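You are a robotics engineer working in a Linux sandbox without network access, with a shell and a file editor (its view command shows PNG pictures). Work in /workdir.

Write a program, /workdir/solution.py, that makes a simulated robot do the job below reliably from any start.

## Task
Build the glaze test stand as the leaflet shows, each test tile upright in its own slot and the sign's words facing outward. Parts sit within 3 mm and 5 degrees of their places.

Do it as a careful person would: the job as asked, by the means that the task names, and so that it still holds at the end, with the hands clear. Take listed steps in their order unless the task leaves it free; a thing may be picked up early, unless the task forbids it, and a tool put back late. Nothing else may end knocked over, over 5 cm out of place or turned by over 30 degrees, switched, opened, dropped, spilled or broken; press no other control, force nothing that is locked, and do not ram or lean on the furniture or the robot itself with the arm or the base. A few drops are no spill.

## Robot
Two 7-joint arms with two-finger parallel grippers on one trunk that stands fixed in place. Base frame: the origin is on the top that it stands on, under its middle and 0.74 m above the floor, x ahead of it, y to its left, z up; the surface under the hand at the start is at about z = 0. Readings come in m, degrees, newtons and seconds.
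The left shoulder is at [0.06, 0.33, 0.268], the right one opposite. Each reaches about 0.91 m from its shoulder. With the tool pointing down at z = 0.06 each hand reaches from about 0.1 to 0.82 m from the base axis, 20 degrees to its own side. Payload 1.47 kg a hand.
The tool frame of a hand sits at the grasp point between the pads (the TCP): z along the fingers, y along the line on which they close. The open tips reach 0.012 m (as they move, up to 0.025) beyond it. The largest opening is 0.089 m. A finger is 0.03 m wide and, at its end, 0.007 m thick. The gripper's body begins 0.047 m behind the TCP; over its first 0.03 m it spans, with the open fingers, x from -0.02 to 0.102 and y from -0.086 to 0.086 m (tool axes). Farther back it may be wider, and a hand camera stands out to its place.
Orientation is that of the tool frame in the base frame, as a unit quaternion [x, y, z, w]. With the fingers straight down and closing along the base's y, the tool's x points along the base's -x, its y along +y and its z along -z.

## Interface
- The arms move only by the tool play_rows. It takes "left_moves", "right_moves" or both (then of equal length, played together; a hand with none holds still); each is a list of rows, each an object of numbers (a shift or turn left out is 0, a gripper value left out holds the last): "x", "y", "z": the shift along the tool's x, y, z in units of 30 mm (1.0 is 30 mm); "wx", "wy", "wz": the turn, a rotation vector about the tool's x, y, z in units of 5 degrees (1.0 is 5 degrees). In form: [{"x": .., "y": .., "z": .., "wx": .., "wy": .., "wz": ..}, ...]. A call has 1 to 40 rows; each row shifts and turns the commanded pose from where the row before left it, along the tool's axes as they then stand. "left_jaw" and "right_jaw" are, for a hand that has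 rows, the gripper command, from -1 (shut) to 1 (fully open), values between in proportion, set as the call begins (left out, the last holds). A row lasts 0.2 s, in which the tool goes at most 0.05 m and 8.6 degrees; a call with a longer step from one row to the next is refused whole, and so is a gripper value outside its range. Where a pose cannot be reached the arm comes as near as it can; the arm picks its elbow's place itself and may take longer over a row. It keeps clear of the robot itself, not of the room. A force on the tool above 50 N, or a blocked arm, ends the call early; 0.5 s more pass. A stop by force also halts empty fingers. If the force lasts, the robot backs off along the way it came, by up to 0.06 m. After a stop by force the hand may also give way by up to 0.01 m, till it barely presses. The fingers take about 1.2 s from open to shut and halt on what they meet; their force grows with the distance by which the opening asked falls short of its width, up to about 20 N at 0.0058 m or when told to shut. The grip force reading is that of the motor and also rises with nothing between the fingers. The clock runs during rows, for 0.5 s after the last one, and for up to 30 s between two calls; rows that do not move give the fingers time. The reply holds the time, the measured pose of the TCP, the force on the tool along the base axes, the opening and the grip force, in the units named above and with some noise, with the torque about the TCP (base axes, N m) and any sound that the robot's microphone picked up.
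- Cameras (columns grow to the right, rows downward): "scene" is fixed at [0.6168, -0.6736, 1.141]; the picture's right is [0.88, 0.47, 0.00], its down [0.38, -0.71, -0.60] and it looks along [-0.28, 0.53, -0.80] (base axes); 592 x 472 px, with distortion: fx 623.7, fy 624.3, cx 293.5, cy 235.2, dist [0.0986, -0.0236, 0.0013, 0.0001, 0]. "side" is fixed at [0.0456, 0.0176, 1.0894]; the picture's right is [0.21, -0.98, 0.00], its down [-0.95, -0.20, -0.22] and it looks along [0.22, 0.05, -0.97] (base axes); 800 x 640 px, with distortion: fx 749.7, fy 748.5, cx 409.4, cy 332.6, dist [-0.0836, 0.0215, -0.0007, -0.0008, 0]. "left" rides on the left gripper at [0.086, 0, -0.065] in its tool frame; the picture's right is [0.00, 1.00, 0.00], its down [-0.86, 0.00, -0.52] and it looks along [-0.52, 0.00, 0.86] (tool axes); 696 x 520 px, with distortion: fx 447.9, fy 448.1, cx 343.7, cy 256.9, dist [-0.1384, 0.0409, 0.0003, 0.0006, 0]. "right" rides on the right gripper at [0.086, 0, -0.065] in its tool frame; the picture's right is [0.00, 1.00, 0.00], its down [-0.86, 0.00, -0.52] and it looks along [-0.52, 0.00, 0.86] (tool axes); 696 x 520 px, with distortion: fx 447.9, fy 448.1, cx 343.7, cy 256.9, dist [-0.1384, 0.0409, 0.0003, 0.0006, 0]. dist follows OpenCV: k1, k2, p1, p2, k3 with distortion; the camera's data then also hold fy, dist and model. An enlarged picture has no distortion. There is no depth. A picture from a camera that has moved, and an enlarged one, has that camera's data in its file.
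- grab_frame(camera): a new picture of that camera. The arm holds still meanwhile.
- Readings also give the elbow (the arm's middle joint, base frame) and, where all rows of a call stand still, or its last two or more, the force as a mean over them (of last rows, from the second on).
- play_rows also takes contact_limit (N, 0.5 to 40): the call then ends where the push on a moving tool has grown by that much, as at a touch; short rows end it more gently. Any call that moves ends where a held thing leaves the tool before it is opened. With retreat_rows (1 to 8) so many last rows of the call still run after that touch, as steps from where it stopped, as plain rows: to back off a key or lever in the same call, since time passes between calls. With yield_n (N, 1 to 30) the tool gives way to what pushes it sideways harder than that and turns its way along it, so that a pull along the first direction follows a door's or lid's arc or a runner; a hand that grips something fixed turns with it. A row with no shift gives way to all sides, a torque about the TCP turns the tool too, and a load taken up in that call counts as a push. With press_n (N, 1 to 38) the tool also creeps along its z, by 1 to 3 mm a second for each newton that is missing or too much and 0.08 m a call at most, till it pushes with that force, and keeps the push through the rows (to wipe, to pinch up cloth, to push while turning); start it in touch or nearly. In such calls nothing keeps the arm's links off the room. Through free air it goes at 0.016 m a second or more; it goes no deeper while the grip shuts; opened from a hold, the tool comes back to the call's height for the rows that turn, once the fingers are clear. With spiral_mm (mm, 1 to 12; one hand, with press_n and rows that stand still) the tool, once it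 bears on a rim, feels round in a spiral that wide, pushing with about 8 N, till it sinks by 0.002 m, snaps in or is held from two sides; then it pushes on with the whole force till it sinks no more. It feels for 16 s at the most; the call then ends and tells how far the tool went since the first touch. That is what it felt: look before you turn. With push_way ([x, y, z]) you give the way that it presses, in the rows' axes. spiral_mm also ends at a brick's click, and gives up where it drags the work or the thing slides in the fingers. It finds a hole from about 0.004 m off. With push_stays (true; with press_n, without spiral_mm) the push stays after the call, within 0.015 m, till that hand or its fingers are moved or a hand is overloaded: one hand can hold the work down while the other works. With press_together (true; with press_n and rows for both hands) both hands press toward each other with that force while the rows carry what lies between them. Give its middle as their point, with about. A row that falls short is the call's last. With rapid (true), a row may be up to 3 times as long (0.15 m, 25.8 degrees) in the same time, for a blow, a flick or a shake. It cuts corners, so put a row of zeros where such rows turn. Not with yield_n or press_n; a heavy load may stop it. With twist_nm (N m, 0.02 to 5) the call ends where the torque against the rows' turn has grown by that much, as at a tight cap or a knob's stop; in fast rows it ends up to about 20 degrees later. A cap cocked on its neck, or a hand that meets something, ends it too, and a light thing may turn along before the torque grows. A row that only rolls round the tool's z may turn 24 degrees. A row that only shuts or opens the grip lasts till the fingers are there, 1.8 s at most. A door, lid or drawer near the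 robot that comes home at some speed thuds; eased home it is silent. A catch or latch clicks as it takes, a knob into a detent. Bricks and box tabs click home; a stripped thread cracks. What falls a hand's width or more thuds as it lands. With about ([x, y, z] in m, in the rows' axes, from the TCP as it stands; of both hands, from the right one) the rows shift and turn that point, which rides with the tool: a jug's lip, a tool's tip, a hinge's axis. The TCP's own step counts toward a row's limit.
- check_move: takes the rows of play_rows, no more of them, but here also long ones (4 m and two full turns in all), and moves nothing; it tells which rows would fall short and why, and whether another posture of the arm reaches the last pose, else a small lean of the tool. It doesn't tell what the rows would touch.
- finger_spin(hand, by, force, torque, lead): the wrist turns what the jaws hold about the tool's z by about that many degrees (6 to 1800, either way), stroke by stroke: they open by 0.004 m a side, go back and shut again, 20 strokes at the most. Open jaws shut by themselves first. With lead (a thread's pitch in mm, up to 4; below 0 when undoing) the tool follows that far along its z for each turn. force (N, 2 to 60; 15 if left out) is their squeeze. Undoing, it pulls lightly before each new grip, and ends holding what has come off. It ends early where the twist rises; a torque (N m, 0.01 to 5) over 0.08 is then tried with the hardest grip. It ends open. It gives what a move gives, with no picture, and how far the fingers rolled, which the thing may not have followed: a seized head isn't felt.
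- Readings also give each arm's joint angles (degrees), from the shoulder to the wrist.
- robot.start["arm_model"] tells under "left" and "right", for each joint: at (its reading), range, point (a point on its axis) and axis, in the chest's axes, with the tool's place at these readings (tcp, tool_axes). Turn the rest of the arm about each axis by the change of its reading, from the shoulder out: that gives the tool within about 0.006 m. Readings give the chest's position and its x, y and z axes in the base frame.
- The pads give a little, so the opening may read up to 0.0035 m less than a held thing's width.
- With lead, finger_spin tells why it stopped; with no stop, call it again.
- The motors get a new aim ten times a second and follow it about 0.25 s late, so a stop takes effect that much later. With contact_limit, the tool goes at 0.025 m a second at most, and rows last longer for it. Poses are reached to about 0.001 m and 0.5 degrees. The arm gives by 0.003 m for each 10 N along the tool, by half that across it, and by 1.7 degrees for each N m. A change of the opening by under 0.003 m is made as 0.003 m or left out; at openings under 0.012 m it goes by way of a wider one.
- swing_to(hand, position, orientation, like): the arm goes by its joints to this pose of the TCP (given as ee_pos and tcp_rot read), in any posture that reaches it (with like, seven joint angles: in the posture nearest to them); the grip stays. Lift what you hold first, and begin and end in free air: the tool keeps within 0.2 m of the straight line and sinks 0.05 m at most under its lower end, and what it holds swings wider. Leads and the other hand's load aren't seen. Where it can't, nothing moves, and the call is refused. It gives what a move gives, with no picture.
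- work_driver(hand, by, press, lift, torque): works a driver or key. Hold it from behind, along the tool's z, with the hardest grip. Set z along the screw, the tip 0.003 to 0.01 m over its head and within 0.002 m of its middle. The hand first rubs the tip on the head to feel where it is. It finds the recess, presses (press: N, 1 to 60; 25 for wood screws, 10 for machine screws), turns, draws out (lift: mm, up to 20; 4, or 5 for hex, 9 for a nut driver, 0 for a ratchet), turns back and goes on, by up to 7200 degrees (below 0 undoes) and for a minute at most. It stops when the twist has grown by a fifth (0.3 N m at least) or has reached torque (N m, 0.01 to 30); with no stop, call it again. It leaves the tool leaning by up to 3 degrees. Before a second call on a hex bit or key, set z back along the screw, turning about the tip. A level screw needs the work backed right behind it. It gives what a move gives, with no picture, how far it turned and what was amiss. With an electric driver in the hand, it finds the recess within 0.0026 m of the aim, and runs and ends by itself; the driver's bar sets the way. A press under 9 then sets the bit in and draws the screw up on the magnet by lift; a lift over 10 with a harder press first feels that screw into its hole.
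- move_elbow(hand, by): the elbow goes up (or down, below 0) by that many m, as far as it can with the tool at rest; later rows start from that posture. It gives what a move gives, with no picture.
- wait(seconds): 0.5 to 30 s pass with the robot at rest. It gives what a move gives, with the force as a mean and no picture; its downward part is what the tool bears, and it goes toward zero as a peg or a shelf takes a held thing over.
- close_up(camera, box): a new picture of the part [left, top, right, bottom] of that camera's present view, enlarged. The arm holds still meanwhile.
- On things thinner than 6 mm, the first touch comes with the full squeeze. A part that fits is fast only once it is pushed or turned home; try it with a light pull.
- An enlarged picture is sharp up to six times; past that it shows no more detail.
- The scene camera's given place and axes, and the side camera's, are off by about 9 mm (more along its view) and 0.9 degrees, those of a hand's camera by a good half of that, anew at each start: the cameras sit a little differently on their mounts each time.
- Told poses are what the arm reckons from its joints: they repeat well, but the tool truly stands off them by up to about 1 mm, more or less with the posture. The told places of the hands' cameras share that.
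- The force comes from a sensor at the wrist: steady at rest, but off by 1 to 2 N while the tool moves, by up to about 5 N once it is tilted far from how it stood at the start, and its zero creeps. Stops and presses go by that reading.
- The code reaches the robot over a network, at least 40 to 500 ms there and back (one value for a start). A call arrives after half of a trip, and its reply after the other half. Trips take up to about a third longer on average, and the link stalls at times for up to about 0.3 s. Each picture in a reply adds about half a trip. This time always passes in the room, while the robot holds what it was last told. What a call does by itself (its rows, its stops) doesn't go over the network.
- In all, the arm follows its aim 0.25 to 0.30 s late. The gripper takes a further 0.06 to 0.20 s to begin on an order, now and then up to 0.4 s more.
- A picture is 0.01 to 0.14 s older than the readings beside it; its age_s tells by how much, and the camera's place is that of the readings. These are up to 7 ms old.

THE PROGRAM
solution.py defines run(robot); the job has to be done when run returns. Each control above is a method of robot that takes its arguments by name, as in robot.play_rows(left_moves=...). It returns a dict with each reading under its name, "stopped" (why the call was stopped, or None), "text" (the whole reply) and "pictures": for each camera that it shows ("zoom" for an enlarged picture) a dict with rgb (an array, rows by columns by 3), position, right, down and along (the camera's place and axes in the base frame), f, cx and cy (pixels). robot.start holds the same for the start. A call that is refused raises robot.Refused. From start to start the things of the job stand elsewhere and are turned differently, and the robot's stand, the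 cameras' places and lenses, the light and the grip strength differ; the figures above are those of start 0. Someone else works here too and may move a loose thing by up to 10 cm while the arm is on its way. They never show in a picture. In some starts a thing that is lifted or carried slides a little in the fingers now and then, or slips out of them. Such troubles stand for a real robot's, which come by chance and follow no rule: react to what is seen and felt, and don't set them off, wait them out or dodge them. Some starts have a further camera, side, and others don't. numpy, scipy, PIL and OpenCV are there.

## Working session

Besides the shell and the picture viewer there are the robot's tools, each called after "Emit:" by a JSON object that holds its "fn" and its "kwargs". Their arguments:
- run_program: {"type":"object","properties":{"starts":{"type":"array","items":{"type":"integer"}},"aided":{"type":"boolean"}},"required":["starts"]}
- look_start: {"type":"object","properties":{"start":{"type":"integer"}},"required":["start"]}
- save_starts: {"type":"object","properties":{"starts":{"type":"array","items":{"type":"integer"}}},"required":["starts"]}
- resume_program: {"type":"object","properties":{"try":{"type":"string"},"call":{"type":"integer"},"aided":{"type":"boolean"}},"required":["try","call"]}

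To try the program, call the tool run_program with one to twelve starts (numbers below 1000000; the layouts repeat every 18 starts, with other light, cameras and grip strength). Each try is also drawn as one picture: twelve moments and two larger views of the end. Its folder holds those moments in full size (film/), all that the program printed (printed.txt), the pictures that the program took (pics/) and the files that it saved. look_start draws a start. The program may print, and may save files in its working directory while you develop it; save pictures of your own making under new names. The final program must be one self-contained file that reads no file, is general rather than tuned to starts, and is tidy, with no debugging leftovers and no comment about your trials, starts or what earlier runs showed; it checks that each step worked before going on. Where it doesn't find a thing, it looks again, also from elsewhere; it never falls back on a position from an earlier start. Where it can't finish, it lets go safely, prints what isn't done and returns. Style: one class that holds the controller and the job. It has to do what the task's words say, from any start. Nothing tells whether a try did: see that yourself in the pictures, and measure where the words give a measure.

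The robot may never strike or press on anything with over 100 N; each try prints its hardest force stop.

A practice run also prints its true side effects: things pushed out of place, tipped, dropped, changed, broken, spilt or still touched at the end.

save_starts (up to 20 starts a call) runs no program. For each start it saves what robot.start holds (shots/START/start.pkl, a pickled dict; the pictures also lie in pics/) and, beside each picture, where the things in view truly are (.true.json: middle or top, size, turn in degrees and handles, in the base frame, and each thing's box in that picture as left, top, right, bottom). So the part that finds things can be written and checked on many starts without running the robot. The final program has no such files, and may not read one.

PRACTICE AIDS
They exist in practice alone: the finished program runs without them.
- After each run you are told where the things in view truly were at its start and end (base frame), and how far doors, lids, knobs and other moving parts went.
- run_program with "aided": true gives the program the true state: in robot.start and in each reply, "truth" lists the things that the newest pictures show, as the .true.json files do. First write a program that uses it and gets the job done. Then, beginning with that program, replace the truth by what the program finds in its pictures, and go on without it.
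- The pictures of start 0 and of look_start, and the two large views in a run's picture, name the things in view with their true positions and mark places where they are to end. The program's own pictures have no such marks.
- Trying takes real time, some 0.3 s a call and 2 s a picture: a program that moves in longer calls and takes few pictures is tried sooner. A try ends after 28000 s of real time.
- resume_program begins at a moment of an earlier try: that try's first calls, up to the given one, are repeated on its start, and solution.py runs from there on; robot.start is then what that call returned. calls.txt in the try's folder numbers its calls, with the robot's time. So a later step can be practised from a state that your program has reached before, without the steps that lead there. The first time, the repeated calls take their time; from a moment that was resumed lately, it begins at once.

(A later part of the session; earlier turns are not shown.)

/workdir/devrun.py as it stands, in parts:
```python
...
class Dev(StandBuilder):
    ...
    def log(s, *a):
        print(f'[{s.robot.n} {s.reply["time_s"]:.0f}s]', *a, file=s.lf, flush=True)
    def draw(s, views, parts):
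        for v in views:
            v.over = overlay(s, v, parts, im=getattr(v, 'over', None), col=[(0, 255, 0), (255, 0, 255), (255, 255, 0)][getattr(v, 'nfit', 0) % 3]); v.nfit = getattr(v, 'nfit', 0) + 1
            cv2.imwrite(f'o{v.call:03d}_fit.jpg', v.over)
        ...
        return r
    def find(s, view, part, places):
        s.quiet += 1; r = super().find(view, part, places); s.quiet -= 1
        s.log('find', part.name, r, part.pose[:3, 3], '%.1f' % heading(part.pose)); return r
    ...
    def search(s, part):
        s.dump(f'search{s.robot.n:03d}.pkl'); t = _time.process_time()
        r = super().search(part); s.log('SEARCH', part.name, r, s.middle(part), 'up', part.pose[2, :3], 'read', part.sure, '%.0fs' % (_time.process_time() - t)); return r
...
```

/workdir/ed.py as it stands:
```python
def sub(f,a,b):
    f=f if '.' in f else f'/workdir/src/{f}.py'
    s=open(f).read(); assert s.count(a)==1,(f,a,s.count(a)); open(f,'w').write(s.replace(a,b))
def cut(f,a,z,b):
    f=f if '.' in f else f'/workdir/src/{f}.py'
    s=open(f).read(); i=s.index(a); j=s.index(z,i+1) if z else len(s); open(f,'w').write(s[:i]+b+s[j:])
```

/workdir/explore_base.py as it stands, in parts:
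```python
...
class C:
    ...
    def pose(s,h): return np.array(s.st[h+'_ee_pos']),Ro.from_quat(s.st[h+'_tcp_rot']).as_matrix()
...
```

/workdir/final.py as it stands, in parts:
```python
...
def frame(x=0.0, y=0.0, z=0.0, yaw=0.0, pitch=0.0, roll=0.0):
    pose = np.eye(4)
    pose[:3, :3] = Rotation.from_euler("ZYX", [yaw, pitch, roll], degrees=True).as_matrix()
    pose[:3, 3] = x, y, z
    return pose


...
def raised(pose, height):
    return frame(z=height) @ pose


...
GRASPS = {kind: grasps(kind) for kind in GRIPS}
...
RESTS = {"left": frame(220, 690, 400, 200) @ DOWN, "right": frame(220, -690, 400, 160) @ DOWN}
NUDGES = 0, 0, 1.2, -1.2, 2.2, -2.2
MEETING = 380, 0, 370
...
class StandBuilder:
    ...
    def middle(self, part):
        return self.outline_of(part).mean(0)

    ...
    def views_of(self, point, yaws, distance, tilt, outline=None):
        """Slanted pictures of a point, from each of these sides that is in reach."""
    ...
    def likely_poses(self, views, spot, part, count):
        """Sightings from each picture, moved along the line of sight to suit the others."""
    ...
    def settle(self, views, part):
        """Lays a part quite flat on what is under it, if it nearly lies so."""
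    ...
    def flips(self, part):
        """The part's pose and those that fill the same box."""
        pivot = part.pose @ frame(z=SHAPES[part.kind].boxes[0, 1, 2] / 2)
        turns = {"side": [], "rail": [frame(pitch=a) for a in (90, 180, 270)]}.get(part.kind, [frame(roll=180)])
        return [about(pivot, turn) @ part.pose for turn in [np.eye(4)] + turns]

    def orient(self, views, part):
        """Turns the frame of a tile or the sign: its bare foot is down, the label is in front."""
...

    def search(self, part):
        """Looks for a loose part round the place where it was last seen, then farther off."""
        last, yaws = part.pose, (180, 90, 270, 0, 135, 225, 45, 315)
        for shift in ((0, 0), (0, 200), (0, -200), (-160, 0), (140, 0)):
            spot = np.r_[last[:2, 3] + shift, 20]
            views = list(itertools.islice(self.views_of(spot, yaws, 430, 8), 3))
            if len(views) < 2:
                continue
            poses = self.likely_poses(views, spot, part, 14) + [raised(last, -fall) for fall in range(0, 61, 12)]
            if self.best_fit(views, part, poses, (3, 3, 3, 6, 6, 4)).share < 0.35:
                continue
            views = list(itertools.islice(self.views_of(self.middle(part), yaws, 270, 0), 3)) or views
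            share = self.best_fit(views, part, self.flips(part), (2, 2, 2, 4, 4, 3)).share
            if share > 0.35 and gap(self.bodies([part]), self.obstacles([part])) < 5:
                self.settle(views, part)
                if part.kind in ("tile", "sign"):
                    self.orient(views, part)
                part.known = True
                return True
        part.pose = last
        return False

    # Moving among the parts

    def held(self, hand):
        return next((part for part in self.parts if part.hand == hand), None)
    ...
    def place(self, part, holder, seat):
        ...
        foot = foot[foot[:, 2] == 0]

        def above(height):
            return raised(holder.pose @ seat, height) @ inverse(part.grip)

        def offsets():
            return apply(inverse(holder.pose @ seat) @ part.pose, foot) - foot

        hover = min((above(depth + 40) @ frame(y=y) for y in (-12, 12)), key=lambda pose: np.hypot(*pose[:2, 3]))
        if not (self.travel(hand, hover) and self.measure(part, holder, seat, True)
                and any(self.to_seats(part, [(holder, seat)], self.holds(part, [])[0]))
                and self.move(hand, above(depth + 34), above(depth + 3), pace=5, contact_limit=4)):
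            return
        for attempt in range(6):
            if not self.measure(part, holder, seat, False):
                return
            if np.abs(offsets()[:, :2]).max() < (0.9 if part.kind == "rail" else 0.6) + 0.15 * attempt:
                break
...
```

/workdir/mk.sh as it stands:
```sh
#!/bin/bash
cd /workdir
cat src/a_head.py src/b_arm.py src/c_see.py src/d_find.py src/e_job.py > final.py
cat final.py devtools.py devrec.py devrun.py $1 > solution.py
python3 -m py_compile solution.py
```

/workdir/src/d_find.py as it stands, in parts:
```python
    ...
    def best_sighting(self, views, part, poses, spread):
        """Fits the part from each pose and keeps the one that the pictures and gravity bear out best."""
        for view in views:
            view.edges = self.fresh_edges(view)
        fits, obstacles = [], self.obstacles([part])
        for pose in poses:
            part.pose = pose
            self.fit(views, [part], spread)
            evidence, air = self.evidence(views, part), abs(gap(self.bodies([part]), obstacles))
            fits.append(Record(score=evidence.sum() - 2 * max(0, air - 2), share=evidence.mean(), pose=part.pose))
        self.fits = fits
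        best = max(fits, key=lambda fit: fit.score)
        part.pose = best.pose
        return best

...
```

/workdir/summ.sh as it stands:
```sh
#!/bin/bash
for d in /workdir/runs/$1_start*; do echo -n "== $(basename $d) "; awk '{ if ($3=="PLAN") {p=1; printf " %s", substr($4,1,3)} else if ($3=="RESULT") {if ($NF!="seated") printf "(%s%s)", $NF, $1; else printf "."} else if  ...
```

View /workdir/v/a.png

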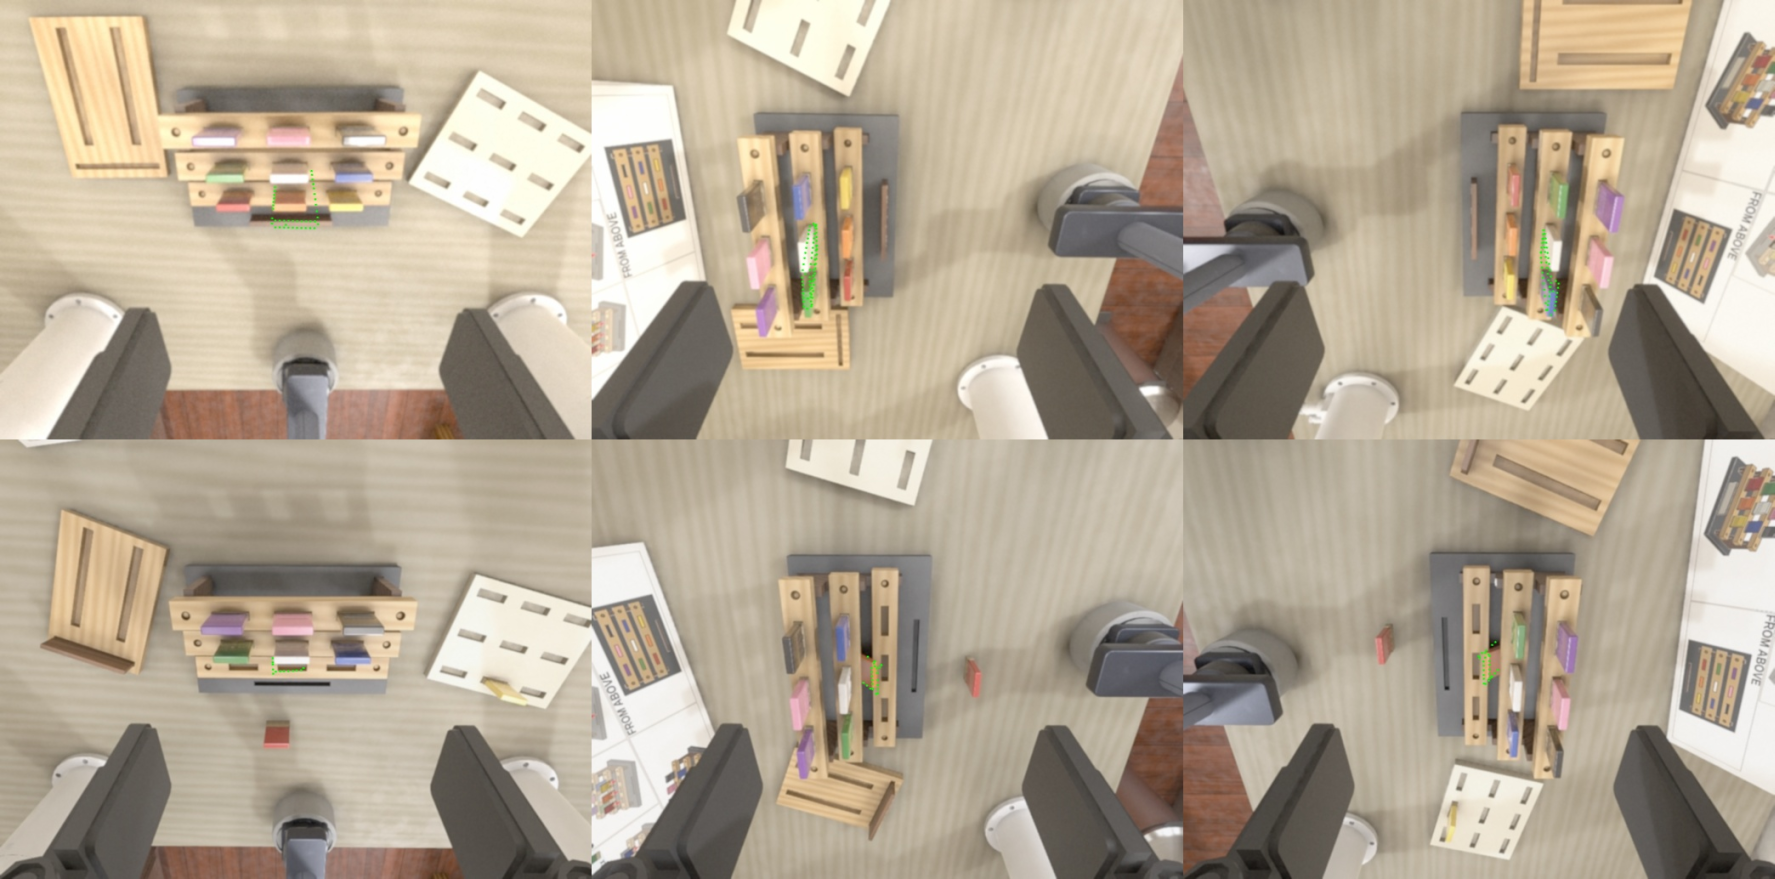

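```bash
cd /workdir; python3 - <<'E'
from ed import *
sub('d_find',"        self.fits = fits\n","")
cut('d_find','    def search(self',None,'''    def search(self, part):
        """Looks for a loose part round the place where it was last seen, then farther off."""
        last, yaws = part.pose, itertools.cycle((45, -45, 180, 90, -135, 0, 135, -90))

        def three_views(point, distance):
            return list(itertools.islice(self.views_of(point, itertools.islice(yaws, 8), distance, 3), 3))

        for x, y, distance, least in SEARCHES:
            spot = np.r_[last[:2, 3] + (x, y), 20]
            views = three_views(spot, distance)
            if len(views) < 2:
                continue
            poses = self.likely_poses(views, spot, part, 16) + [raised(last, -fall) for fall in range(0, 61, 12)]
            if self.best_sighting(views, part, poses, (3, 3, 3, 6, 6, 4)).score < 0:
                continue
            views = three_views(self.middle(part), 240) + views[:2]
            if self.best_sighting(views, part, self.flips(part), (2, 2, 2, 4, 4, 3)).score > least:
                self.settle(views, part)
                part.sure = part.kind in ("side", "rail") or self.orient(views, part)
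                part.known = True
                return True
        part.pose = last
        return False

''')
sub('a_head','NUDGES = ','''SEARCHES = ((0, 0, 310, 25), (0, 0, 420, 15), (0, 200, 420, 25), (0, -200, 420, 25),  # x, y, distance, evidence
            (-160, 0, 420, 25), (140, 0, 420, 25), (0, 0, 270, 4))
NUDGES = ''')
sub('e_job','''        hover = min((above(depth + 40) @ frame(y=y) for y in (-12, 12)), key=lambda pose: np.hypot(*pose[:2, 3]))
''','''        aside = 0 if part.kind == "tile" else 12
        hover = min((above(depth + 40) @ frame(y=y) for y in (-aside, aside)), key=lambda pose: np.hypot(*pose[:2, 3]))
''')
sub('devrun.py',"    def find(s,","""    def best_sighting(s, views, part, poses, spread):
        s.quiet += 1; r = super().best_sighting(views, part, poses, spread); s.quiet -= 1
        s.log('   sight', part.kind, len(poses), '%.2f %.0f' % (r.share, r.score), s.middle(part), part.pose[2, :3]); s.draw(views, [part])
        return r
    def find(s,""")
E
./mk.sh; python3 -c "
import sys; sys.argv=['x']
exec(open('final.py').read()); print({k:len(v) for k,v in GRASPS.items()})"; python3 -m pyflakes final.py 2>/dev/null | head
```

```text
{'side': 150, 'rail': 224, 'tile': 448, 'sign': 392}
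```

Emit:
{"fn": "run_program", "kwargs": {"starts": [2,3,4,6,8,10,11,13,16,17]}}

```text
start 2: the program ran to its end; ended at 908 s after 411 calls; force stops 0; side effects: none; picture: runs/019_start2/film.png
truly, at the start (base frame, m): stepped side middle [0.33, 0.328, 0.057], turned -88.0 degrees; stepped side middle [0.332, 0.272, 0.057], turned -88.0 degrees; title sign middle [0.245, 0.296, 0.024], turned -88.0 degrees; slotted rail middle [0.328, 0.4, 0.009], turned -2.0 degrees; red test tile middle [0.219, -0.168, 0.034], turned -83.0 degrees; orange test tile middle [0.264, -0.104, 0.034], turned -83.0 degrees; yellow test tile middle [0.167, -0.174, 0.034], turned -83.0 degrees; slotted rail middle [0.326, 0.454, 0.009], turned -2.0 degrees; green test tile middle [0.174, -0.231, 0.034], turned -83.0 degrees; white test tile middle [0.277, -0.219, 0.034], turned -83.0 degrees; blue test tile middle [0.212, -0.11, 0.034], turned -83.0 degrees; slotted rail middle [0.32, 0.526, 0.009], turned 173.0 degrees; purple test tile middle [0.271, -0.162, 0.034], turned -83.0 degrees; pink test tile middle [0.226, -0.225, 0.034], turned -83.0 degrees; black test tile middle [0.161, -0.116, 0.034], turned -83.0 degrees; leaflet middle [0.618, 0.097, 0.133], turned -98.0 degrees
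truly, at the end (base frame, m): stepped side middle [0.332, 0.17, 0.058], turned -90.0 degrees; stepped side middle [0.333, -0.03, 0.058], turned -90.0 degrees; title sign middle [0.252, 0.071, 0.025], turned -90.0 degrees; slotted rail middle [0.373, 0.069, 0.102], turned -90.0 degrees; red test tile middle [0.293, 0.127, 0.067], turned 90.0 degrees; orange test tile middle [0.294, 0.07, 0.067], turned 90.0 degrees; yellow test tile middle [0.293, 0.011, 0.067], turned 90.0 degrees; slotted rail middle [0.333, 0.07, 0.072], turned 90.0 degrees; green test tile middle [0.334, 0.128, 0.097], turned 90.0 degrees; white test tile middle [0.334, 0.069, 0.097], turned 91.0 degrees; blue test tile middle [0.333, 0.012, 0.097], turned 90.0 degrees; slotted rail middle [0.293, 0.069, 0.042], turned -90.0 degrees; purple test tile middle [0.374, 0.127, 0.127], turned 90.0 degrees; pink test tile middle [0.373, 0.069, 0.127], turned 89.0 degrees; black test tile middle [0.374, 0.012, 0.127], turned -90.0 degrees
LOST at call 371
finished

start 3: the program ran to its end; ended at 1017 s after 402 calls; force stops 0; side effects: none; picture: runs/019_start3/film.png
truly, at the start (base frame, m): stepped side middle [0.338, 0.162, 0.057], turned -72.0 degrees; stepped side middle [0.355, 0.108, 0.057], turned -72.0 degrees; title sign middle [0.264, 0.109, 0.024], turned -72.0 degrees; slotted rail middle [0.39, 0.416, 0.009], turned -157.0 degrees; red test tile middle [0.24, -0.406, 0.034], turned -63.0 degrees; orange test tile middle [0.261, -0.331, 0.034], turned -63.0 degrees; yellow test tile middle [0.194, -0.43, 0.034], turned -63.0 degrees; slotted rail middle [0.203, 0.259, 0.009], turned 0.0 degrees; green test tile middle [0.22, -0.481, 0.034], turned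 -63.0 degrees; white test tile middle [0.313, -0.435, 0.034], turned -63.0 degrees; blue test tile middle [0.214, -0.354, 0.034], turned -63.0 degrees; slotted rail middle [0.318, 0.314, 0.009], turned -3.0 degrees; purple test tile middle [0.287, -0.383, 0.034], turned -63.0 degrees; pink test tile middle [0.266, -0.458, 0.034], turned -63.0 degrees; black test tile middle [0.168, -0.378, 0.034], turned -63.0 degrees; leaflet middle [0.554, -0.252, 0.133], turned -90.0 degrees
truly, at the end (base frame, m): stepped side middle [0.332, -0.03, 0.058], turned -90.0 degrees; stepped side middle [0.332, -0.23, 0.058], turned -90.0 degrees; title sign middle [0.252, -0.13, 0.025], turned -90.0 degrees; slotted rail middle [0.373, -0.13, 0.102], turned 90.0 degrees; red test tile middle [0.292, -0.071, 0.067], turned 90.0 degrees; orange test tile middle [0.292, -0.13, 0.067], turned 90.0 degrees; yellow test tile middle [0.293, -0.187, 0.067], turned -90.0 degrees; slotted rail middle [0.332, -0.13, 0.072], turned -90.0 degrees; green test tile middle [0.332, -0.072, 0.097], turned 91.0 degrees; white test tile middle [0.333, -0.129, 0.097], turned -90.0 degrees; blue test tile middle [0.333, -0.187, 0.097], turned -90.0 degrees; slotted rail middle [0.292, -0.13, 0.042], turned -90.0 degrees; purple test tile middle [0.373, -0.072, 0.127], turned -90.0 degrees; pink test tile middle [0.372, -0.129, 0.127], turned -90.0 degrees; black test tile middle [0.373, -0.187, 0.127], turned -90.0 degrees
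finished

start 4: the program ran to its end; ended at 1035 s after 415 calls; force stops 1, the hardest at 50 N; side effects: none; picture: runs/019_start4/film.png
truly, at the start (base frame, m): stepped side middle [0.385, 0.269, 0.057], turned -111.0 degrees; stepped side middle [0.366, 0.217, 0.057], turned -111.0 degrees; title sign middle [0.295, 0.273, 0.024], turned -111.0 degrees; slotted rail middle [0.181, 0.12, 0.009], turned -85.0 degrees; red test tile middle [0.305, -0.26, 0.034], turned -105.0 degrees; orange test tile middle [0.37, -0.218, 0.034], turned -105.0 degrees; yellow test tile middle [0.254, -0.247, 0.034], turned -105.0 degrees; slotted rail middle [0.403, 0.388, 0.009], turned 13.0 degrees; green test tile middle [0.239, -0.303, 0.034], turned -105.0 degrees; white test tile middle [0.34, -0.33, 0.034], turned -105.0 degrees; blue test tile middle [0.32, -0.204, 0.034], turned -105.0 degrees; slotted rail middle [0.396, 0.533, 0.009], turned 43.0 degrees; purple test tile middle [0.355, -0.274, 0.034], turned -105.0 degrees; pink test tile middle [0.29, -0.316, 0.034], turned -105.0 degrees; black test tile middle [0.269, -0.191, 0.034], turned -105.0 degrees; slate plinth middle [0.32, 0.02, 0.009], turned -90.0 degrees
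truly, at the end (base frame, m): stepped side middle [0.332, 0.12, 0.058], turned -90.0 degrees; stepped side middle [0.333, -0.079, 0.058], turned -90.0 degrees; title sign middle [0.252, 0.02, 0.025], turned -90.0 degrees; slotted rail middle [0.293, 0.02, 0.042], turned -90.0 degrees; red test tile middle [0.294, 0.078, 0.067], turned 90.0 degrees; orange test tile middle [0.294, 0.02, 0.067], turned -90.0 degrees; yellow test tile middle [0.294, -0.038, 0.067], turned 90.0 degrees; slotted rail middle [0.373, 0.02, 0.102], turned -90.0 degrees; green test tile middle [0.333, 0.079, 0.097], turned 90.0 degrees; white test tile middle [0.333, 0.021, 0.097], turned 90.0 degrees; blue test tile middle [0.334, -0.037, 0.097], turned -90.0 degrees; slotted rail middle [0.333, 0.02, 0.072], turned -90.0 degrees; purple test tile middle [0.373, 0.078, 0.127], turned -90.0 degrees; pink test tile middle [0.374, 0.02, 0.127], turned 90.0 degrees; black test tile middle [0.374, -0.038, 0.127], turned -90.0 degrees
LOST at call 347
finished

start 6: the program ran to its end; ended at 808 s after 396 calls; force stops 0; side effects: none; picture: runs/019_start6/film.png
truly, at the start (base frame, m): stepped side middle [0.299, 0.361, 0.057], turned -94.0 degrees; stepped side middle [0.296, 0.305, 0.057], turned -94.0 degrees; title sign middle [0.212, 0.339, 0.024], turned -94.0 degrees; slotted rail middle [0.245, 0.46, 0.009], turned 3.0 degrees; red test tile middle [0.305, -0.127, 0.034], turned -97.0 degrees; orange test tile middle [0.363, -0.076, 0.034], turned -97.0 degrees; yellow test tile middle [0.253, -0.121, 0.034], turned -97.0 degrees; slotted rail middle [0.225, 0.523, 0.009], turned -4.0 degrees; green test tile middle [0.246, -0.178, 0.034], turned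 -97.0 degrees; white test tile middle [0.35, -0.191, 0.034], turned -97.0 degrees; blue test tile middle [0.312, -0.069, 0.034], turned -97.0 degrees; slotted rail middle [0.429, 0.653, 0.009], turned -41.0 degrees; purple test tile middle [0.356, -0.133, 0.034], turned -97.0 degrees; pink test tile middle [0.298, -0.185, 0.034], turned -97.0 degrees; black test tile middle [0.26, -0.063, 0.034], turned -97.0 degrees; leaflet middle [0.606, 0.074, 0.133], turned -93.0 degrees
truly, at the end (base frame, m): stepped side middle [0.332, 0.22, 0.058], turned -90.0 degrees; stepped side middle [0.332, 0.02, 0.058], turned -90.0 degrees; title sign middle [0.252, 0.12, 0.025], turned -90.0 degrees; slotted rail middle [0.293, 0.12, 0.042], turned -90.0 degrees; red test tile middle [0.294, 0.178, 0.067], turned -90.0 degrees; orange test tile middle [0.294, 0.12, 0.067], turned -90.0 degrees; yellow test tile middle [0.294, 0.062, 0.067], turned -90.0 degrees; slotted rail middle [0.333, 0.12, 0.072], turned 90.0 degrees; green test tile middle [0.333, 0.178, 0.097], turned 90.0 degrees; white test tile middle [0.333, 0.12, 0.097], turned -90.0 degrees; blue test tile middle [0.333, 0.062, 0.097], turned 90.0 degrees; slotted rail middle [0.373, 0.12, 0.102], turned 90.0 degrees; purple test tile middle [0.373, 0.177, 0.127], turned 90.0 degrees; pink test tile middle [0.373, 0.119, 0.127], turned 90.0 degrees; black test tile middle [0.372, 0.062, 0.127], turned 90.0 degrees
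finished

start 8: the program crashed; ended at 281 s after 109 calls; force stops 0; side effects: none; picture: runs/019_start8/film.png
truly, at the start (base frame, m): stepped side middle [0.392, 0.266, 0.057], turned -101.0 degrees; stepped side middle [0.381, 0.211, 0.057], turned -101.0 degrees; title sign middle [0.302, 0.256, 0.024], turned -101.0 degrees; slotted rail middle [0.397, 0.384, 0.009], turned -2.0 degrees; red test tile middle [0.267, -0.261, 0.034], turned -95.0 degrees; orange test tile middle [0.323, -0.208, 0.034], turned -95.0 degrees; yellow test tile middle [0.215, -0.257, 0.034], turned -95.0 degrees; slotted rail middle [0.252, 0.539, 0.009], turned 10.0 degrees; green test tile middle [0.21, -0.315, 0.034], turned -95.0 degrees; white test tile middle [0.314, -0.324, 0.034], turned -95.0 degrees; blue test tile middle [0.272, -0.204, 0.034], turned -95.0 degrees; slotted rail middle [0.292, 0.466, 0.009], turned 4.0 degrees; purple test tile middle [0.319, -0.266, 0.034], turned -95.0 degrees; pink test tile middle [0.262, -0.319, 0.034], turned -95.0 degrees; black test tile middle [0.22, -0.199, 0.034], turned -95.0 degrees; cobalt glaze jar middle [0.71, -0.42, 0.043], turned -72.0 degrees
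truly, at the end (base frame, m): stepped side middle [0.428, -0.213, 0.051], turned 0.0 degrees; stepped side middle [0.332, -0.08, 0.058], turned -90.0 degrees; title sign middle [0.302, 0.256, 0.024], turned -101.0 degrees; slotted rail middle [0.397, 0.384, 0.009], turned -2.0 degrees; red test tile middle [0.267, -0.261, 0.034], turned -95.0 degrees; orange test tile middle [0.323, -0.208, 0.034], turned -95.0 degrees; yellow test tile middle [0.215, -0.257, 0.034], turned -95.0 degrees; slotted rail middle [0.252, 0.539, 0.009], turned 10.0 degrees; green test tile middle [0.21, -0.315, 0.034], turned -95.0 degrees; white test tile middle [0.314, -0.324, 0.034], turned -95.0 degrees; blue test tile middle [0.272, -0.204, 0.034], turned -95.0 degrees; slotted rail middle [0.292, 0.466, 0.009], turned 4.0 degrees; purple test tile middle [0.319, -0.266, 0.034], turned -95.0 degrees; pink test tile middle [0.262, -0.319, 0.034], turned -95.0 degrees; black test tile middle [0.22, -0.199, 0.034], turned -95.0 degrees; leaflet middle [0.622, -0.022, 0.133], turned -86.0 degrees
Traceback (most recent call last):
  File "solution.py", line 1654, in run
    try: b.build(); print('finished')
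         ~~~~~~~^^
  File "solution.py", line 1515, in build
    if not self.transfer(part, self.plinth, seat):
           ~~~~~~~~~~~~~^^^^^^^^^^^^^^^^^^^^^^^^^
  File "solution.py", line 1650, in transfer
    r = super().transfer(part, holder, seat); s.log('DONE' if r else 'GAVEUP', part.name); return r
  File "solution.py", line 1491, in transfer
    if not (self.search(lost) if lost.fallen else self.survey([lost])):
            ~~~~~~~~~~~^^^^^^
  File "solution.py", line 1640, in search
    r = super().search(part); s.log('SEARCH', part.name, r, s.middle(part), 'up', part.pose[2, :3], 'read', part.sure, '%.0fs' % (_time.process_time() - t)); return r
  File "solution.py", line 1041, in search
    poses = self.likely_poses(views, spot, part, 16) + [raised(last, -fall) for fall in range(0, 61, 12)]
            ~~~~~~~~~~~~~~~~~^^^^^^^^^^^^^^^^^^^^^^^
  File "solution.py", line 953, in likely_poses
    for pose in self.sightings(view, spot, part, 80):
                ~~~~~~~~~~~~~~^^^^^^^^^^^^^^^^^^^^^^
  File "solution.py", line 940, in sightings
    match += maps[k, j:j + 2 * reach, i:i + 2 * reach]
ValueError: operands could not be broadcast together with shapes (160,160) (160,0) (160,160)

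start 10: the program crashed; ended at 569 s after 221 calls; force stops 0; side effects: none; picture: runs/019_start10/film.png
truly, at the start (base frame, m): stepped side middle [0.435, 0.151, 0.057], turned -88.0 degrees; stepped side middle [0.436, 0.095, 0.057], turned -88.0 degrees; title sign middle [0.349, 0.12, 0.024], turned -88.0 degrees; slotted rail middle [0.241, 0.227, 0.009], turned 3.0 degrees; red test tile middle [0.266, -0.322, 0.034], turned -91.0 degrees; orange test tile middle [0.319, -0.266, 0.034], turned -91.0 degrees; yellow test tile middle [0.214, -0.321, 0.034], turned -91.0 degrees; slotted rail middle [0.287, 0.285, 0.009], turned 0.0 degrees; green test tile middle [0.212, -0.379, 0.034], turned -91.0 degrees; white test tile middle [0.316, -0.382, 0.034], turned -91.0 degrees; blue test tile middle [0.267, -0.264, 0.034], turned -91.0 degrees; slotted rail middle [0.298, 0.431, 0.009], turned -58.0 degrees; purple test tile middle [0.318, -0.324, 0.034], turned -91.0 degrees; pink test tile middle [0.264, -0.38, 0.034], turned -91.0 degrees; black test tile middle [0.215, -0.263, 0.034], turned -91.0 degrees; leaflet middle [0.639, -0.084, 0.133], turned -89.0 degrees
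truly, at the end (base frame, m): stepped side middle [0.332, 0.02, 0.058], turned -90.0 degrees; stepped side middle [0.332, -0.18, 0.058], turned -90.0 degrees; title sign middle [0.349, 0.12, 0.024], turned -88.0 degrees; slotted rail middle [0.292, -0.08, 0.042], turned -90.0 degrees; red test tile middle [0.266, -0.322, 0.034], turned -91.0 degrees; orange test tile middle [0.319, -0.266, 0.034], turned -91.0 degrees; yellow test tile middle [0.214, -0.321, 0.034], turned -91.0 degrees; slotted rail middle [0.332, -0.08, 0.072], turned -90.0 degrees; green test tile middle [0.212, -0.379, 0.034], turned -91.0 degrees; white test tile middle [0.316, -0.382, 0.034], turned -91.0 degrees; blue test tile middle [0.267, -0.264, 0.034], turned -91.0 degrees; slotted rail middle [0.372, -0.081, 0.102], turned 90.0 degrees; purple test tile middle [0.372, -0.023, 0.127], turned -90.0 degrees; pink test tile middle [0.372, -0.081, 0.127], turned -90.0 degrees; black test tile middle [0.406, -0.285, 0.004], turned -135.0 degrees; tile setter middle [0.266, -0.322, 0.008], turned -91.0 degrees
 steps farther than a row can; nothing moved
Traceback (most recent call last):
  File "solution.py", line 1654, in run
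    try: b.build(); print('finished')
         ~~~~~~~^^
  File "solution.py", line 1522, in build
    missing = [part.name for part, holder, seat in steps if not self.transfer(part, holder, seat)]
                                                                ~~~~~~~~~~~~~^^^^^^^^^^^^^^^^^^^^
  File "solution.py", line 1650, in transfer
    r = super().transfer(part, holder, seat); s.log('DONE' if r else 'GAVEUP', part.name); return r
  File "solution.py", line 1491, in transfer
    if not (self.search(lost) if lost.fallen else self.survey([lost])):
            ~~~~~~~~~~~^^^^^^
  File "solution.py", line 1640, in search
    r = super().search(part); s.log('SEARCH', part.name, r, s.middle(part), 'up', part.pose[2, :3], 'read', part.sure, '%.0fs' % (_time.process_time() - t)); return r
  File "solution.py", line 1044, in search
    views = three_views(self.middle(part), 240) + views[:2]
            ~~~~~~~~~~~^^^^^^^^^^^^^^^^^^^^^^^^
  File "solution.py", line 1034, in three_views
    return list(itertools.islice(self.views_of(point, itertools.islice(yaws, 8), distance, 3), 3))
  File "solution.py", line 844, in views_of
    and self.travel(hand, goal, WIDEST)):
        ~~~~~~~~~~~^^^^^^^^^^^^^^^^^^^^
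  File "solution.py", line 1098, in travel
    return self.move(hand, b, goal, opening=opening)
           ~~~~~~~~~^^^^^^^^^^^^^^^^^^^^^^^^^^^^^^^^
  File "solution.py", line 488, in move
    return self.play(hand, poses[1:], **options)
           ~~~~~~~~~^^^^^^^^^^^^^^^^^^^^^^^^^^^^
  File "solution.py", line 1614, in play
    r = super().play(hand, poses, opening, **o)
  File "solution.py", line 467, in play
    self.reply = self.robot.play_rows(**{f"{hand}_moves": rows}, **options)
                 ~~~~~~~~~~~~~~~~~~~~^^^^^^^^^^^^^^^^^^^^^^^^^^^^^^^^^^^^^^
  File "solution.py", line 1557, in call
    try: rep = getattr(s.r, name)(**kw)
               ~~~~~~~~~~~~~~~~~~^^^^^^
Refused: row 1 steps farther than a row can; nothing moved

start 11: the program ran to its end; ended at 877 s after 372 calls; force stops 0; side effects: none; picture: runs/019_start11/film.png
truly, at the start (base frame, m): stepped side middle [0.319, 0.256, 0.057], turned -88.0 degrees; stepped side middle [0.321, 0.2, 0.057], turned -88.0 degrees; title sign middle [0.234, 0.226, 0.024], turned -88.0 degrees; slotted rail middle [0.307, 0.342, 0.009], turned -9.0 degrees; red test tile middle [0.372, -0.257, 0.034], turned -93.0 degrees; orange test tile middle [0.426, -0.202, 0.034], turned -93.0 degrees; yellow test tile middle [0.32, -0.254, 0.034], turned -93.0 degrees; slotted rail middle [0.485, 0.502, 0.009], turned 41.0 degrees; green test tile middle [0.317, -0.312, 0.034], turned -93.0 degrees; white test tile middle [0.421, -0.317, 0.034], turned -93.0 degrees; blue test tile middle [0.375, -0.199, 0.034], turned -93.0 degrees; slotted rail middle [0.205, 0.488, 0.009], turned 29.0 degrees; purple test tile middle [0.423, -0.26, 0.034], turned -93.0 degrees; pink test tile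 middle [0.369, -0.315, 0.034], turned -93.0 degrees; black test tile middle [0.323, -0.196, 0.034], turned -93.0 degrees; parts block middle [0.305, 0.228, 0.008], turned -88.0 degrees
truly, at the end (base frame, m): stepped side middle [0.332, 0.12, 0.058], turned -90.0 degrees; stepped side middle [0.332, -0.08, 0.058], turned -90.0 degrees; title sign middle [0.252, 0.02, 0.025], turned -90.0 degrees; slotted rail middle [0.293, 0.021, 0.042], turned -90.0 degrees; red test tile middle [0.293, 0.079, 0.067], turned 90.0 degrees; orange test tile middle [0.293, 0.021, 0.067], turned 90.0 degrees; yellow test tile middle [0.294, -0.037, 0.067], turned 90.0 degrees; slotted rail middle [0.373, 0.02, 0.102], turned -90.0 degrees; green test tile middle [0.333, 0.077, 0.097], turned 90.0 degrees; white test tile middle [0.334, 0.019, 0.097], turned 90.0 degrees; blue test tile middle [0.333, -0.038, 0.097], turned -90.0 degrees; slotted rail middle [0.333, 0.02, 0.072], turned -90.0 degrees; purple test tile middle [0.373, 0.078, 0.127], turned 90.0 degrees; pink test tile middle [0.373, 0.021, 0.127], turned 90.0 degrees; black test tile middle [0.373, -0.037, 0.127], turned -90.0 degrees
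finished

start 13: the program ran to its end; ended at 877 s after 377 calls; force stops 0; side effects: none; picture: runs/019_start13/film.png
truly, at the start (base frame, m): stepped side middle [0.403, 0.257, 0.057], turned -90.0 degrees; stepped side middle [0.403, 0.201, 0.057], turned -90.0 degrees; title sign middle [0.317, 0.229, 0.024], turned -90.0 degrees; slotted rail middle [0.342, 0.353, 0.009], turned -1.0 degrees; red test tile middle [0.32, -0.234, 0.034], turned -115.0 degrees; orange test tile middle [0.392, -0.204, 0.034], turned -115.0 degrees; yellow test tile middle [0.273, -0.212, 0.034], turned -115.0 degrees; slotted rail middle [0.33, 0.4, 0.009], turned 0.0 degrees; green test tile middle [0.248, -0.264, 0.034], turned -115.0 degrees; white test tile middle [0.342, -0.309, 0.034], turned -115.0 degrees; blue test tile middle [0.345, -0.182, 0.034], turned -115.0 degrees; slotted rail middle [0.368, 0.531, 0.009], turned 123.0 degrees; purple test tile middle [0.367, -0.256, 0.034], turned -115.0 degrees; pink test tile middle [0.295, -0.287, 0.034], turned -115.0 degrees; black test tile middle [0.298, -0.159, 0.034], turned -115.0 degrees; parts block middle [0.388, 0.229, 0.008], turned -90.0 degrees
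truly, at the end (base frame, m): stepped side middle [0.332, 0.12, 0.058], turned -90.0 degrees; stepped side middle [0.333, -0.08, 0.058], turned -90.0 degrees; title sign middle [0.252, 0.02, 0.025], turned -90.0 degrees; slotted rail middle [0.293, 0.02, 0.042], turned -90.0 degrees; red test tile middle [0.294, 0.078, 0.067], turned 90.0 degrees; orange test tile middle [0.294, 0.02, 0.067], turned -90.0 degrees; yellow test tile middle [0.294, -0.038, 0.067], turned -90.0 degrees; slotted rail middle [0.333, 0.02, 0.072], turned -90.0 degrees; green test tile middle [0.334, 0.078, 0.097], turned 89.0 degrees; white test tile middle [0.334, 0.02, 0.097], turned -90.0 degrees; blue test tile middle [0.334, -0.038, 0.097], turned -90.0 degrees; slotted rail middle [0.373, 0.02, 0.102], turned -90.0 degrees; purple test tile middle [0.373, 0.078, 0.127], turned 90.0 degrees; pink test tile middle [0.373, 0.021, 0.127], turned -90.0 degrees; black test tile middle [0.374, -0.037, 0.127], turned 90.0 degrees
LOST at call 127
finished

start 16: the program ran to its end; ended at 1351 s after 518 calls; force stops 0; side effects: none; picture: runs/019_start16/film.png
truly, at the start (base frame, m): stepped side middle [0.278, 0.118, 0.057], turned -86.0 degrees; stepped side middle [0.282, 0.062, 0.057], turned -86.0 degrees; title sign middle [0.194, 0.085, 0.024], turned -86.0 degrees; slotted rail middle [0.331, 0.194, 0.009], turned -3.0 degrees; red test tile middle [0.265, -0.424, 0.034], turned -126.0 degrees; orange test tile middle [0.341, -0.408, 0.034], turned -126.0 degrees; yellow test tile middle [0.223, -0.394, 0.034], turned -126.0 degrees; slotted rail middle [0.383, 0.251, 0.009], turned -1.0 degrees; green test tile middle [0.189, -0.441, 0.034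], turned -126.0 degrees; white test tile middle [0.273, -0.502, 0.034], turned -126.0 degrees; blue test tile middle [0.299, -0.377, 0.034], turned -126.0 degrees; slotted rail middle [0.272, 0.352, 0.009], turned 153.0 degrees; purple test tile middle [0.307, -0.455, 0.034], turned -126.0 degrees; pink test tile middle [0.231, -0.471, 0.034], turned -126.0 degrees; black test tile middle [0.257, -0.347, 0.034], turned -126.0 degrees; leaflet middle [0.544, -0.146, 0.133], turned -81.0 degrees
truly, at the end (base frame, m): stepped side middle [0.332, -0.03, 0.058], turned -90.0 degrees; stepped side middle [0.332, -0.229, 0.058], turned -90.0 degrees; title sign middle [0.252, -0.13, 0.025], turned -90.0 degrees; slotted rail middle [0.292, -0.13, 0.042], turned -90.0 degrees; red test tile middle [0.292, -0.071, 0.067], turned 90.0 degrees; orange test tile middle [0.292, -0.129, 0.067], turned 90.0 degrees; yellow test tile middle [0.292, -0.187, 0.067], turned 90.0 degrees; slotted rail middle [0.371, -0.129, 0.102], turned -90.0 degrees; green test tile middle [0.331, -0.072, 0.097], turned 90.0 degrees; white test tile middle [0.404, -0.4, 0.004], turned -90.0 degrees; blue test tile middle [0.332, -0.188, 0.097], turned 90.0 degrees; slotted rail middle [0.331, -0.13, 0.072], turned 90.0 degrees; purple test tile middle [0.371, -0.071, 0.127], turned 90.0 degrees; pink test tile middle [0.371, -0.129, 0.127], turned 90.0 degrees; black test tile middle [0.371, -0.187, 0.127], turned 90.0 degrees
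LOST at call 96
LOST at call 123
Not done: not in place: white tile

start 17: the program ran to its end; ended at 887 s after 366 calls; force stops 0; side effects: none; picture: runs/019_start17/film.png
truly, at the start (base frame, m): stepped side middle [0.323, 0.175, 0.057], turned -123.0 degrees; stepped side middle [0.292, 0.128, 0.057], turned -123.0 degrees; title sign middle [0.236, 0.199, 0.024], turned -123.0 degrees; slotted rail middle [0.299, 0.46, 0.009], turned -177.0 degrees; red test tile middle [0.265, -0.367, 0.034], turned -120.0 degrees; orange test tile middle [0.339, -0.343, 0.034], turned -120.0 degrees; yellow test tile middle [0.22, -0.342, 0.034], turned -120.0 degrees; slotted rail middle [0.355, 0.299, 0.009], turned -1.0 degrees; green test tile middle [0.191, -0.392, 0.034], turned -120.0 degrees; white test tile middle [0.282, -0.444, 0.034], turned -120.0 degrees; blue test tile middle [0.294, -0.317, 0.034], turned -120.0 degrees; slotted rail middle [0.402, 0.392, 0.009], turned 175.0 degrees; purple test tile middle [0.31, -0.393, 0.034], turned -120.0 degrees; pink test tile middle [0.236, -0.418, 0.034], turned -120.0 degrees; black test tile middle [0.249, -0.291, 0.034], turned -120.0 degrees; slate plinth middle [0.32, -0.08, 0.009], turned -90.0 degrees
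truly, at the end (base frame, m): stepped side middle [0.332, 0.02, 0.058], turned -90.0 degrees; stepped side middle [0.333, -0.18, 0.058], turned -90.0 degrees; title sign middle [0.252, -0.08, 0.025], turned -90.0 degrees; slotted rail middle [0.373, -0.079, 0.102], turned 90.0 degrees; red test tile middle [0.293, -0.021, 0.067], turned 90.0 degrees; orange test tile middle [0.294, -0.079, 0.067], turned -90.0 degrees; yellow test tile middle [0.293, -0.137, 0.067], turned 90.0 degrees; slotted rail middle [0.293, -0.079, 0.042], turned -90.0 degrees; green test tile middle [0.334, -0.021, 0.097], turned 90.0 degrees; white test tile middle [0.334, -0.079, 0.097], turned 90.0 degrees; blue test tile middle [0.334, -0.137, 0.097], turned 90.0 degrees; slotted rail middle [0.333, -0.08, 0.072], turned 90.0 degrees; purple test tile middle [0.372, -0.022, 0.127], turned 91.0 degrees; pink test tile middle [0.373, -0.079, 0.127], turned 91.0 degrees; black test tile middle [0.373, -0.137, 0.127], turned 90.0 degrees
finished
```

```bash
cd /workdir; ./summ.sh 019; cat > L <<'E'
#!/bin/bash
awk -v a=$2 -v b=$3 '{n=substr($1,2)+0; if (n>=a && n<=b) print}' /workdir/runs/$1/log.txt | tr -s ' ' | cut -c1-${4:-170}
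E
chmod +x L; grep -h ELBOW runs/019_*/log.txt | wc -l; grep -h ELBOW runs/019_start{3,4}/log.txt | tr -s ' ' | cut -c1-170 | head -8; ./L 019_start8 60 110
```

```text
== 019_start10  sid. sid. rai. rai. rai. pur. pin. bla(jam[201)<LAID[207> | Refused: row 1 steps farther than a row can; nothing moved
== 019_start11  sid. sid. rai. rai. rai. pur. pin. bla. gre. whi. blu. red. ora. yel. sig(jam[351)<SHOW>. | finished
== 019_start13  sid. sid. rai. rai. rai<LOST[127><SEAR> rai. pur. pin. bla. gre. whi. blu. red. ora. yel. sig(jam[359)<SHOW>. | finished
== 019_start16  sid. sid(jam[75). rai<LOST[96>(loose[96)<SEAR> rai<LOST[123>(loose[123)<SEAR> rai. rai. rai. pur. pin. bla. gre. whi(held[303)(held[307)(held[311)(held[315)(held[319)(held[323)(held[327)(held[331)(held[335)(held[339)(held[343)(held[347)(held[351)(held[355)(held[359)(held[363)(held[367)(held[371)(held[375)(held[379)(held[383)(held[387)(held[391)<LAID[396><GAVEUP[396> blu. red. ora. yel<short[487><short[488>. sig. | Not done: not in place: white tile
== 019_start17  sid. sid. rai. rai. rai. pur. pin. bla. gre. whi. blu. red. ora. yel. sig. | finished
== 019_start2  sid. sid. rai. rai(jam[114). rai. pur. pin. bla. gre. whi. blu. red. ora(jam[316). yel. sig(held[369)<LOST[371><SHOW-NO[371><SEAR> sig. | finished
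== 019_start3  sid. sid. rai<find rail><find rail> rai. rai(held[120)<SHOW><HAND>. rai. pur. pin. bla<short[223> bla<short[226> bla. gre. whi. blu. red. ora<short[337> ora. yel. sig. | finished
== 019_start4  sid. sid. rai. rai. rai. pur. pin. bla. gre. whi. blu. red. ora. yel. sig<LOST[347><short[348><short[350><short[351><short[352><short[354><short[355><short[357><short[368><SEAR> sig<SHOW-NO[392><SHOW>. | finished
== 019_start6  sid. sid. rai<find rail><find rail> rai. rai. rai(jam[144). pur. pin. bla. gre. whi. blu. red. ora. yel. sig. sig. | finished
== 019_start8  sid. sid(held[69)<SHOW-NO[74><SHOW-NO[79><SHOW-NO[84><SHOW-NO[89><SHOW-NO[94><LAID[98> | ValueError: operands could not be broadcast together with shapes (160,160) (160,0) (160,160) 
147
[24 71s] ELBOW left [-33. -51.5 77.9 108.2 34.4 67.6 38.6] [-25.5 -12.7 90.7 109.9 -11.8 60.2 71.2] [-0.22 0. 0.01 -0. -0. 0. ]
[36 112s] ELBOW right [ 18.9 31.4 47.4 85.4 -19.8 76.5 50.7] [41.9 24.6 16. 86. -3.7 73.9 40.6] [ 0.11 -0.38 -0.11 -0. 0. -0. ]
[47 141s] ELBOW left [-11.3 -6.7 47.4 146.7 7.3 38.2 47.8] [-11.3 -6.6 47.4 146.7 7.3 38.1 47.8] [-0.1 -0.03 0.2 -0. -0. -0. ]
[77 201s] ELBOW left [ 0.1 7.1 52.4 127.2 -7.5 48.5 57.2] [ 0.2 7.1 52.4 127.2 -7.5 48.6 57.2] [-0.1 -0. 0.3 -0. -0.11 -0. ]
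[80 205s] ELBOW left [ 0.5 1. 50. 125.8 -1.1 53.2 81.1] [ 0.5 1.1 50. 125.8 -1.1 53.2 81.1] [-0.05 0.09 0.1 -0. -0. -0. ]
[108 273s] ELBOW left [ 16. 23.3 51.6 114.2 -23.1 52.9 -10.5] [ 23.1 20.5 43.4 114.4 -18. 51.6 -14.1] [ 0.1 -0.2 0.2 -0. -0. -0. ]
[140 354s] ELBOW right [-35. -37.4 46.2 123.6 61.6 84.9 88.7] [ 10.7 -23.3 15.7 126.1 42. 65.7 101.6] [-0.03 -0.2 -0.22 0.02 0.02 0.08]
[169 424s] ELBOW left [ 9.2 29.6 56.9 98.5 -26.9 67. -16.4] [ 22.5 22.9 39.2 99.1 -16.1 64. -23.4] [ 0.1 -0.1 0.1 -0.08 -0.08 0.08]
[61 161s] fit block 3 0.79 105 [0.37 0.26 0. 0. 0. 0.01]
[61 161s] fit side 1 0.71 36 [-0.18 -0.08 0. 0. 0. 0.1 ]
[63 163s] fit block 3 0.76 91 [-0.18 -0.22 0. 0. 0. 0.03]
[63 163s] fit side 1 0.70 42 [-0.17 -0.01 0. 0. 0. 0.01]
[65 169s] jaw 0 10.0 [-0.5, 0.3, 0.6] [ -2.6 -5.2 13.9 153.1 1.6 31.7 -1.3]
[66 171s] HELD side ('place', 'plinth', 'left', 10, array([13.21, -0. , 62.6 ]), 0, 3.0, 3.0) 0.0s
[69 174s] fit side 1 0.46 7 [ 0.55 0.1 1.46 0.21 -0.74 0.04]
[69 174s] measure False [ -0.57 -12.37 52.2 -0.3 -0.08 0.04]
[69 174s] RESULT side held
[73 183s] best side 22 0.28 -4 [-33.4 0. 49.52 -0. 79.86 -0. ]
[74 189s] SHOWN side False
[78 196s] best side 22 0.28 -4 [-34.3 -0. 51.12 0. 80.94 -0. ]
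[79 202s] SHOWN side False
[83 209s] best side 22 0.30 -3 [-34.59 0. 51.33 -0. 81.27 0. ]
[84 215s] SHOWN side False
[88 222s] best side 22 0.30 -3 [-36.42 -0. 54.04 0. 83.02 -0. ]
[89 228s] SHOWN side False
[93 234s] best side 22 0.27 -5 [-34.59 0. 50.72 0. 80.75 -0. ]
[94 240s] SHOWN side False
[96 246s] STOP left stopped in row [ 0.08 -0.7 -33.4 0.08 0.26 0.16] [-0.5, 0.5, 0.9] 4 
[97 247s] jaw 17 17.2 [-0.7, 0.2, 0.2] [ 33.4 46.7 32.4 76.2 -25.7 64.9 158.6]
[98 250s] LAID side [ 429.17 -213.03 41.34]
[101 258s] ELBOW left [ 33.2 58.5 63.6 52. -47.3 89.5 -56.7] [ 47.8 46.5 23.8 54.3 -14.3 80.7 -68.2] [ 0.1 -0.07 -0.5 0.15 -0.06 0. ]
```

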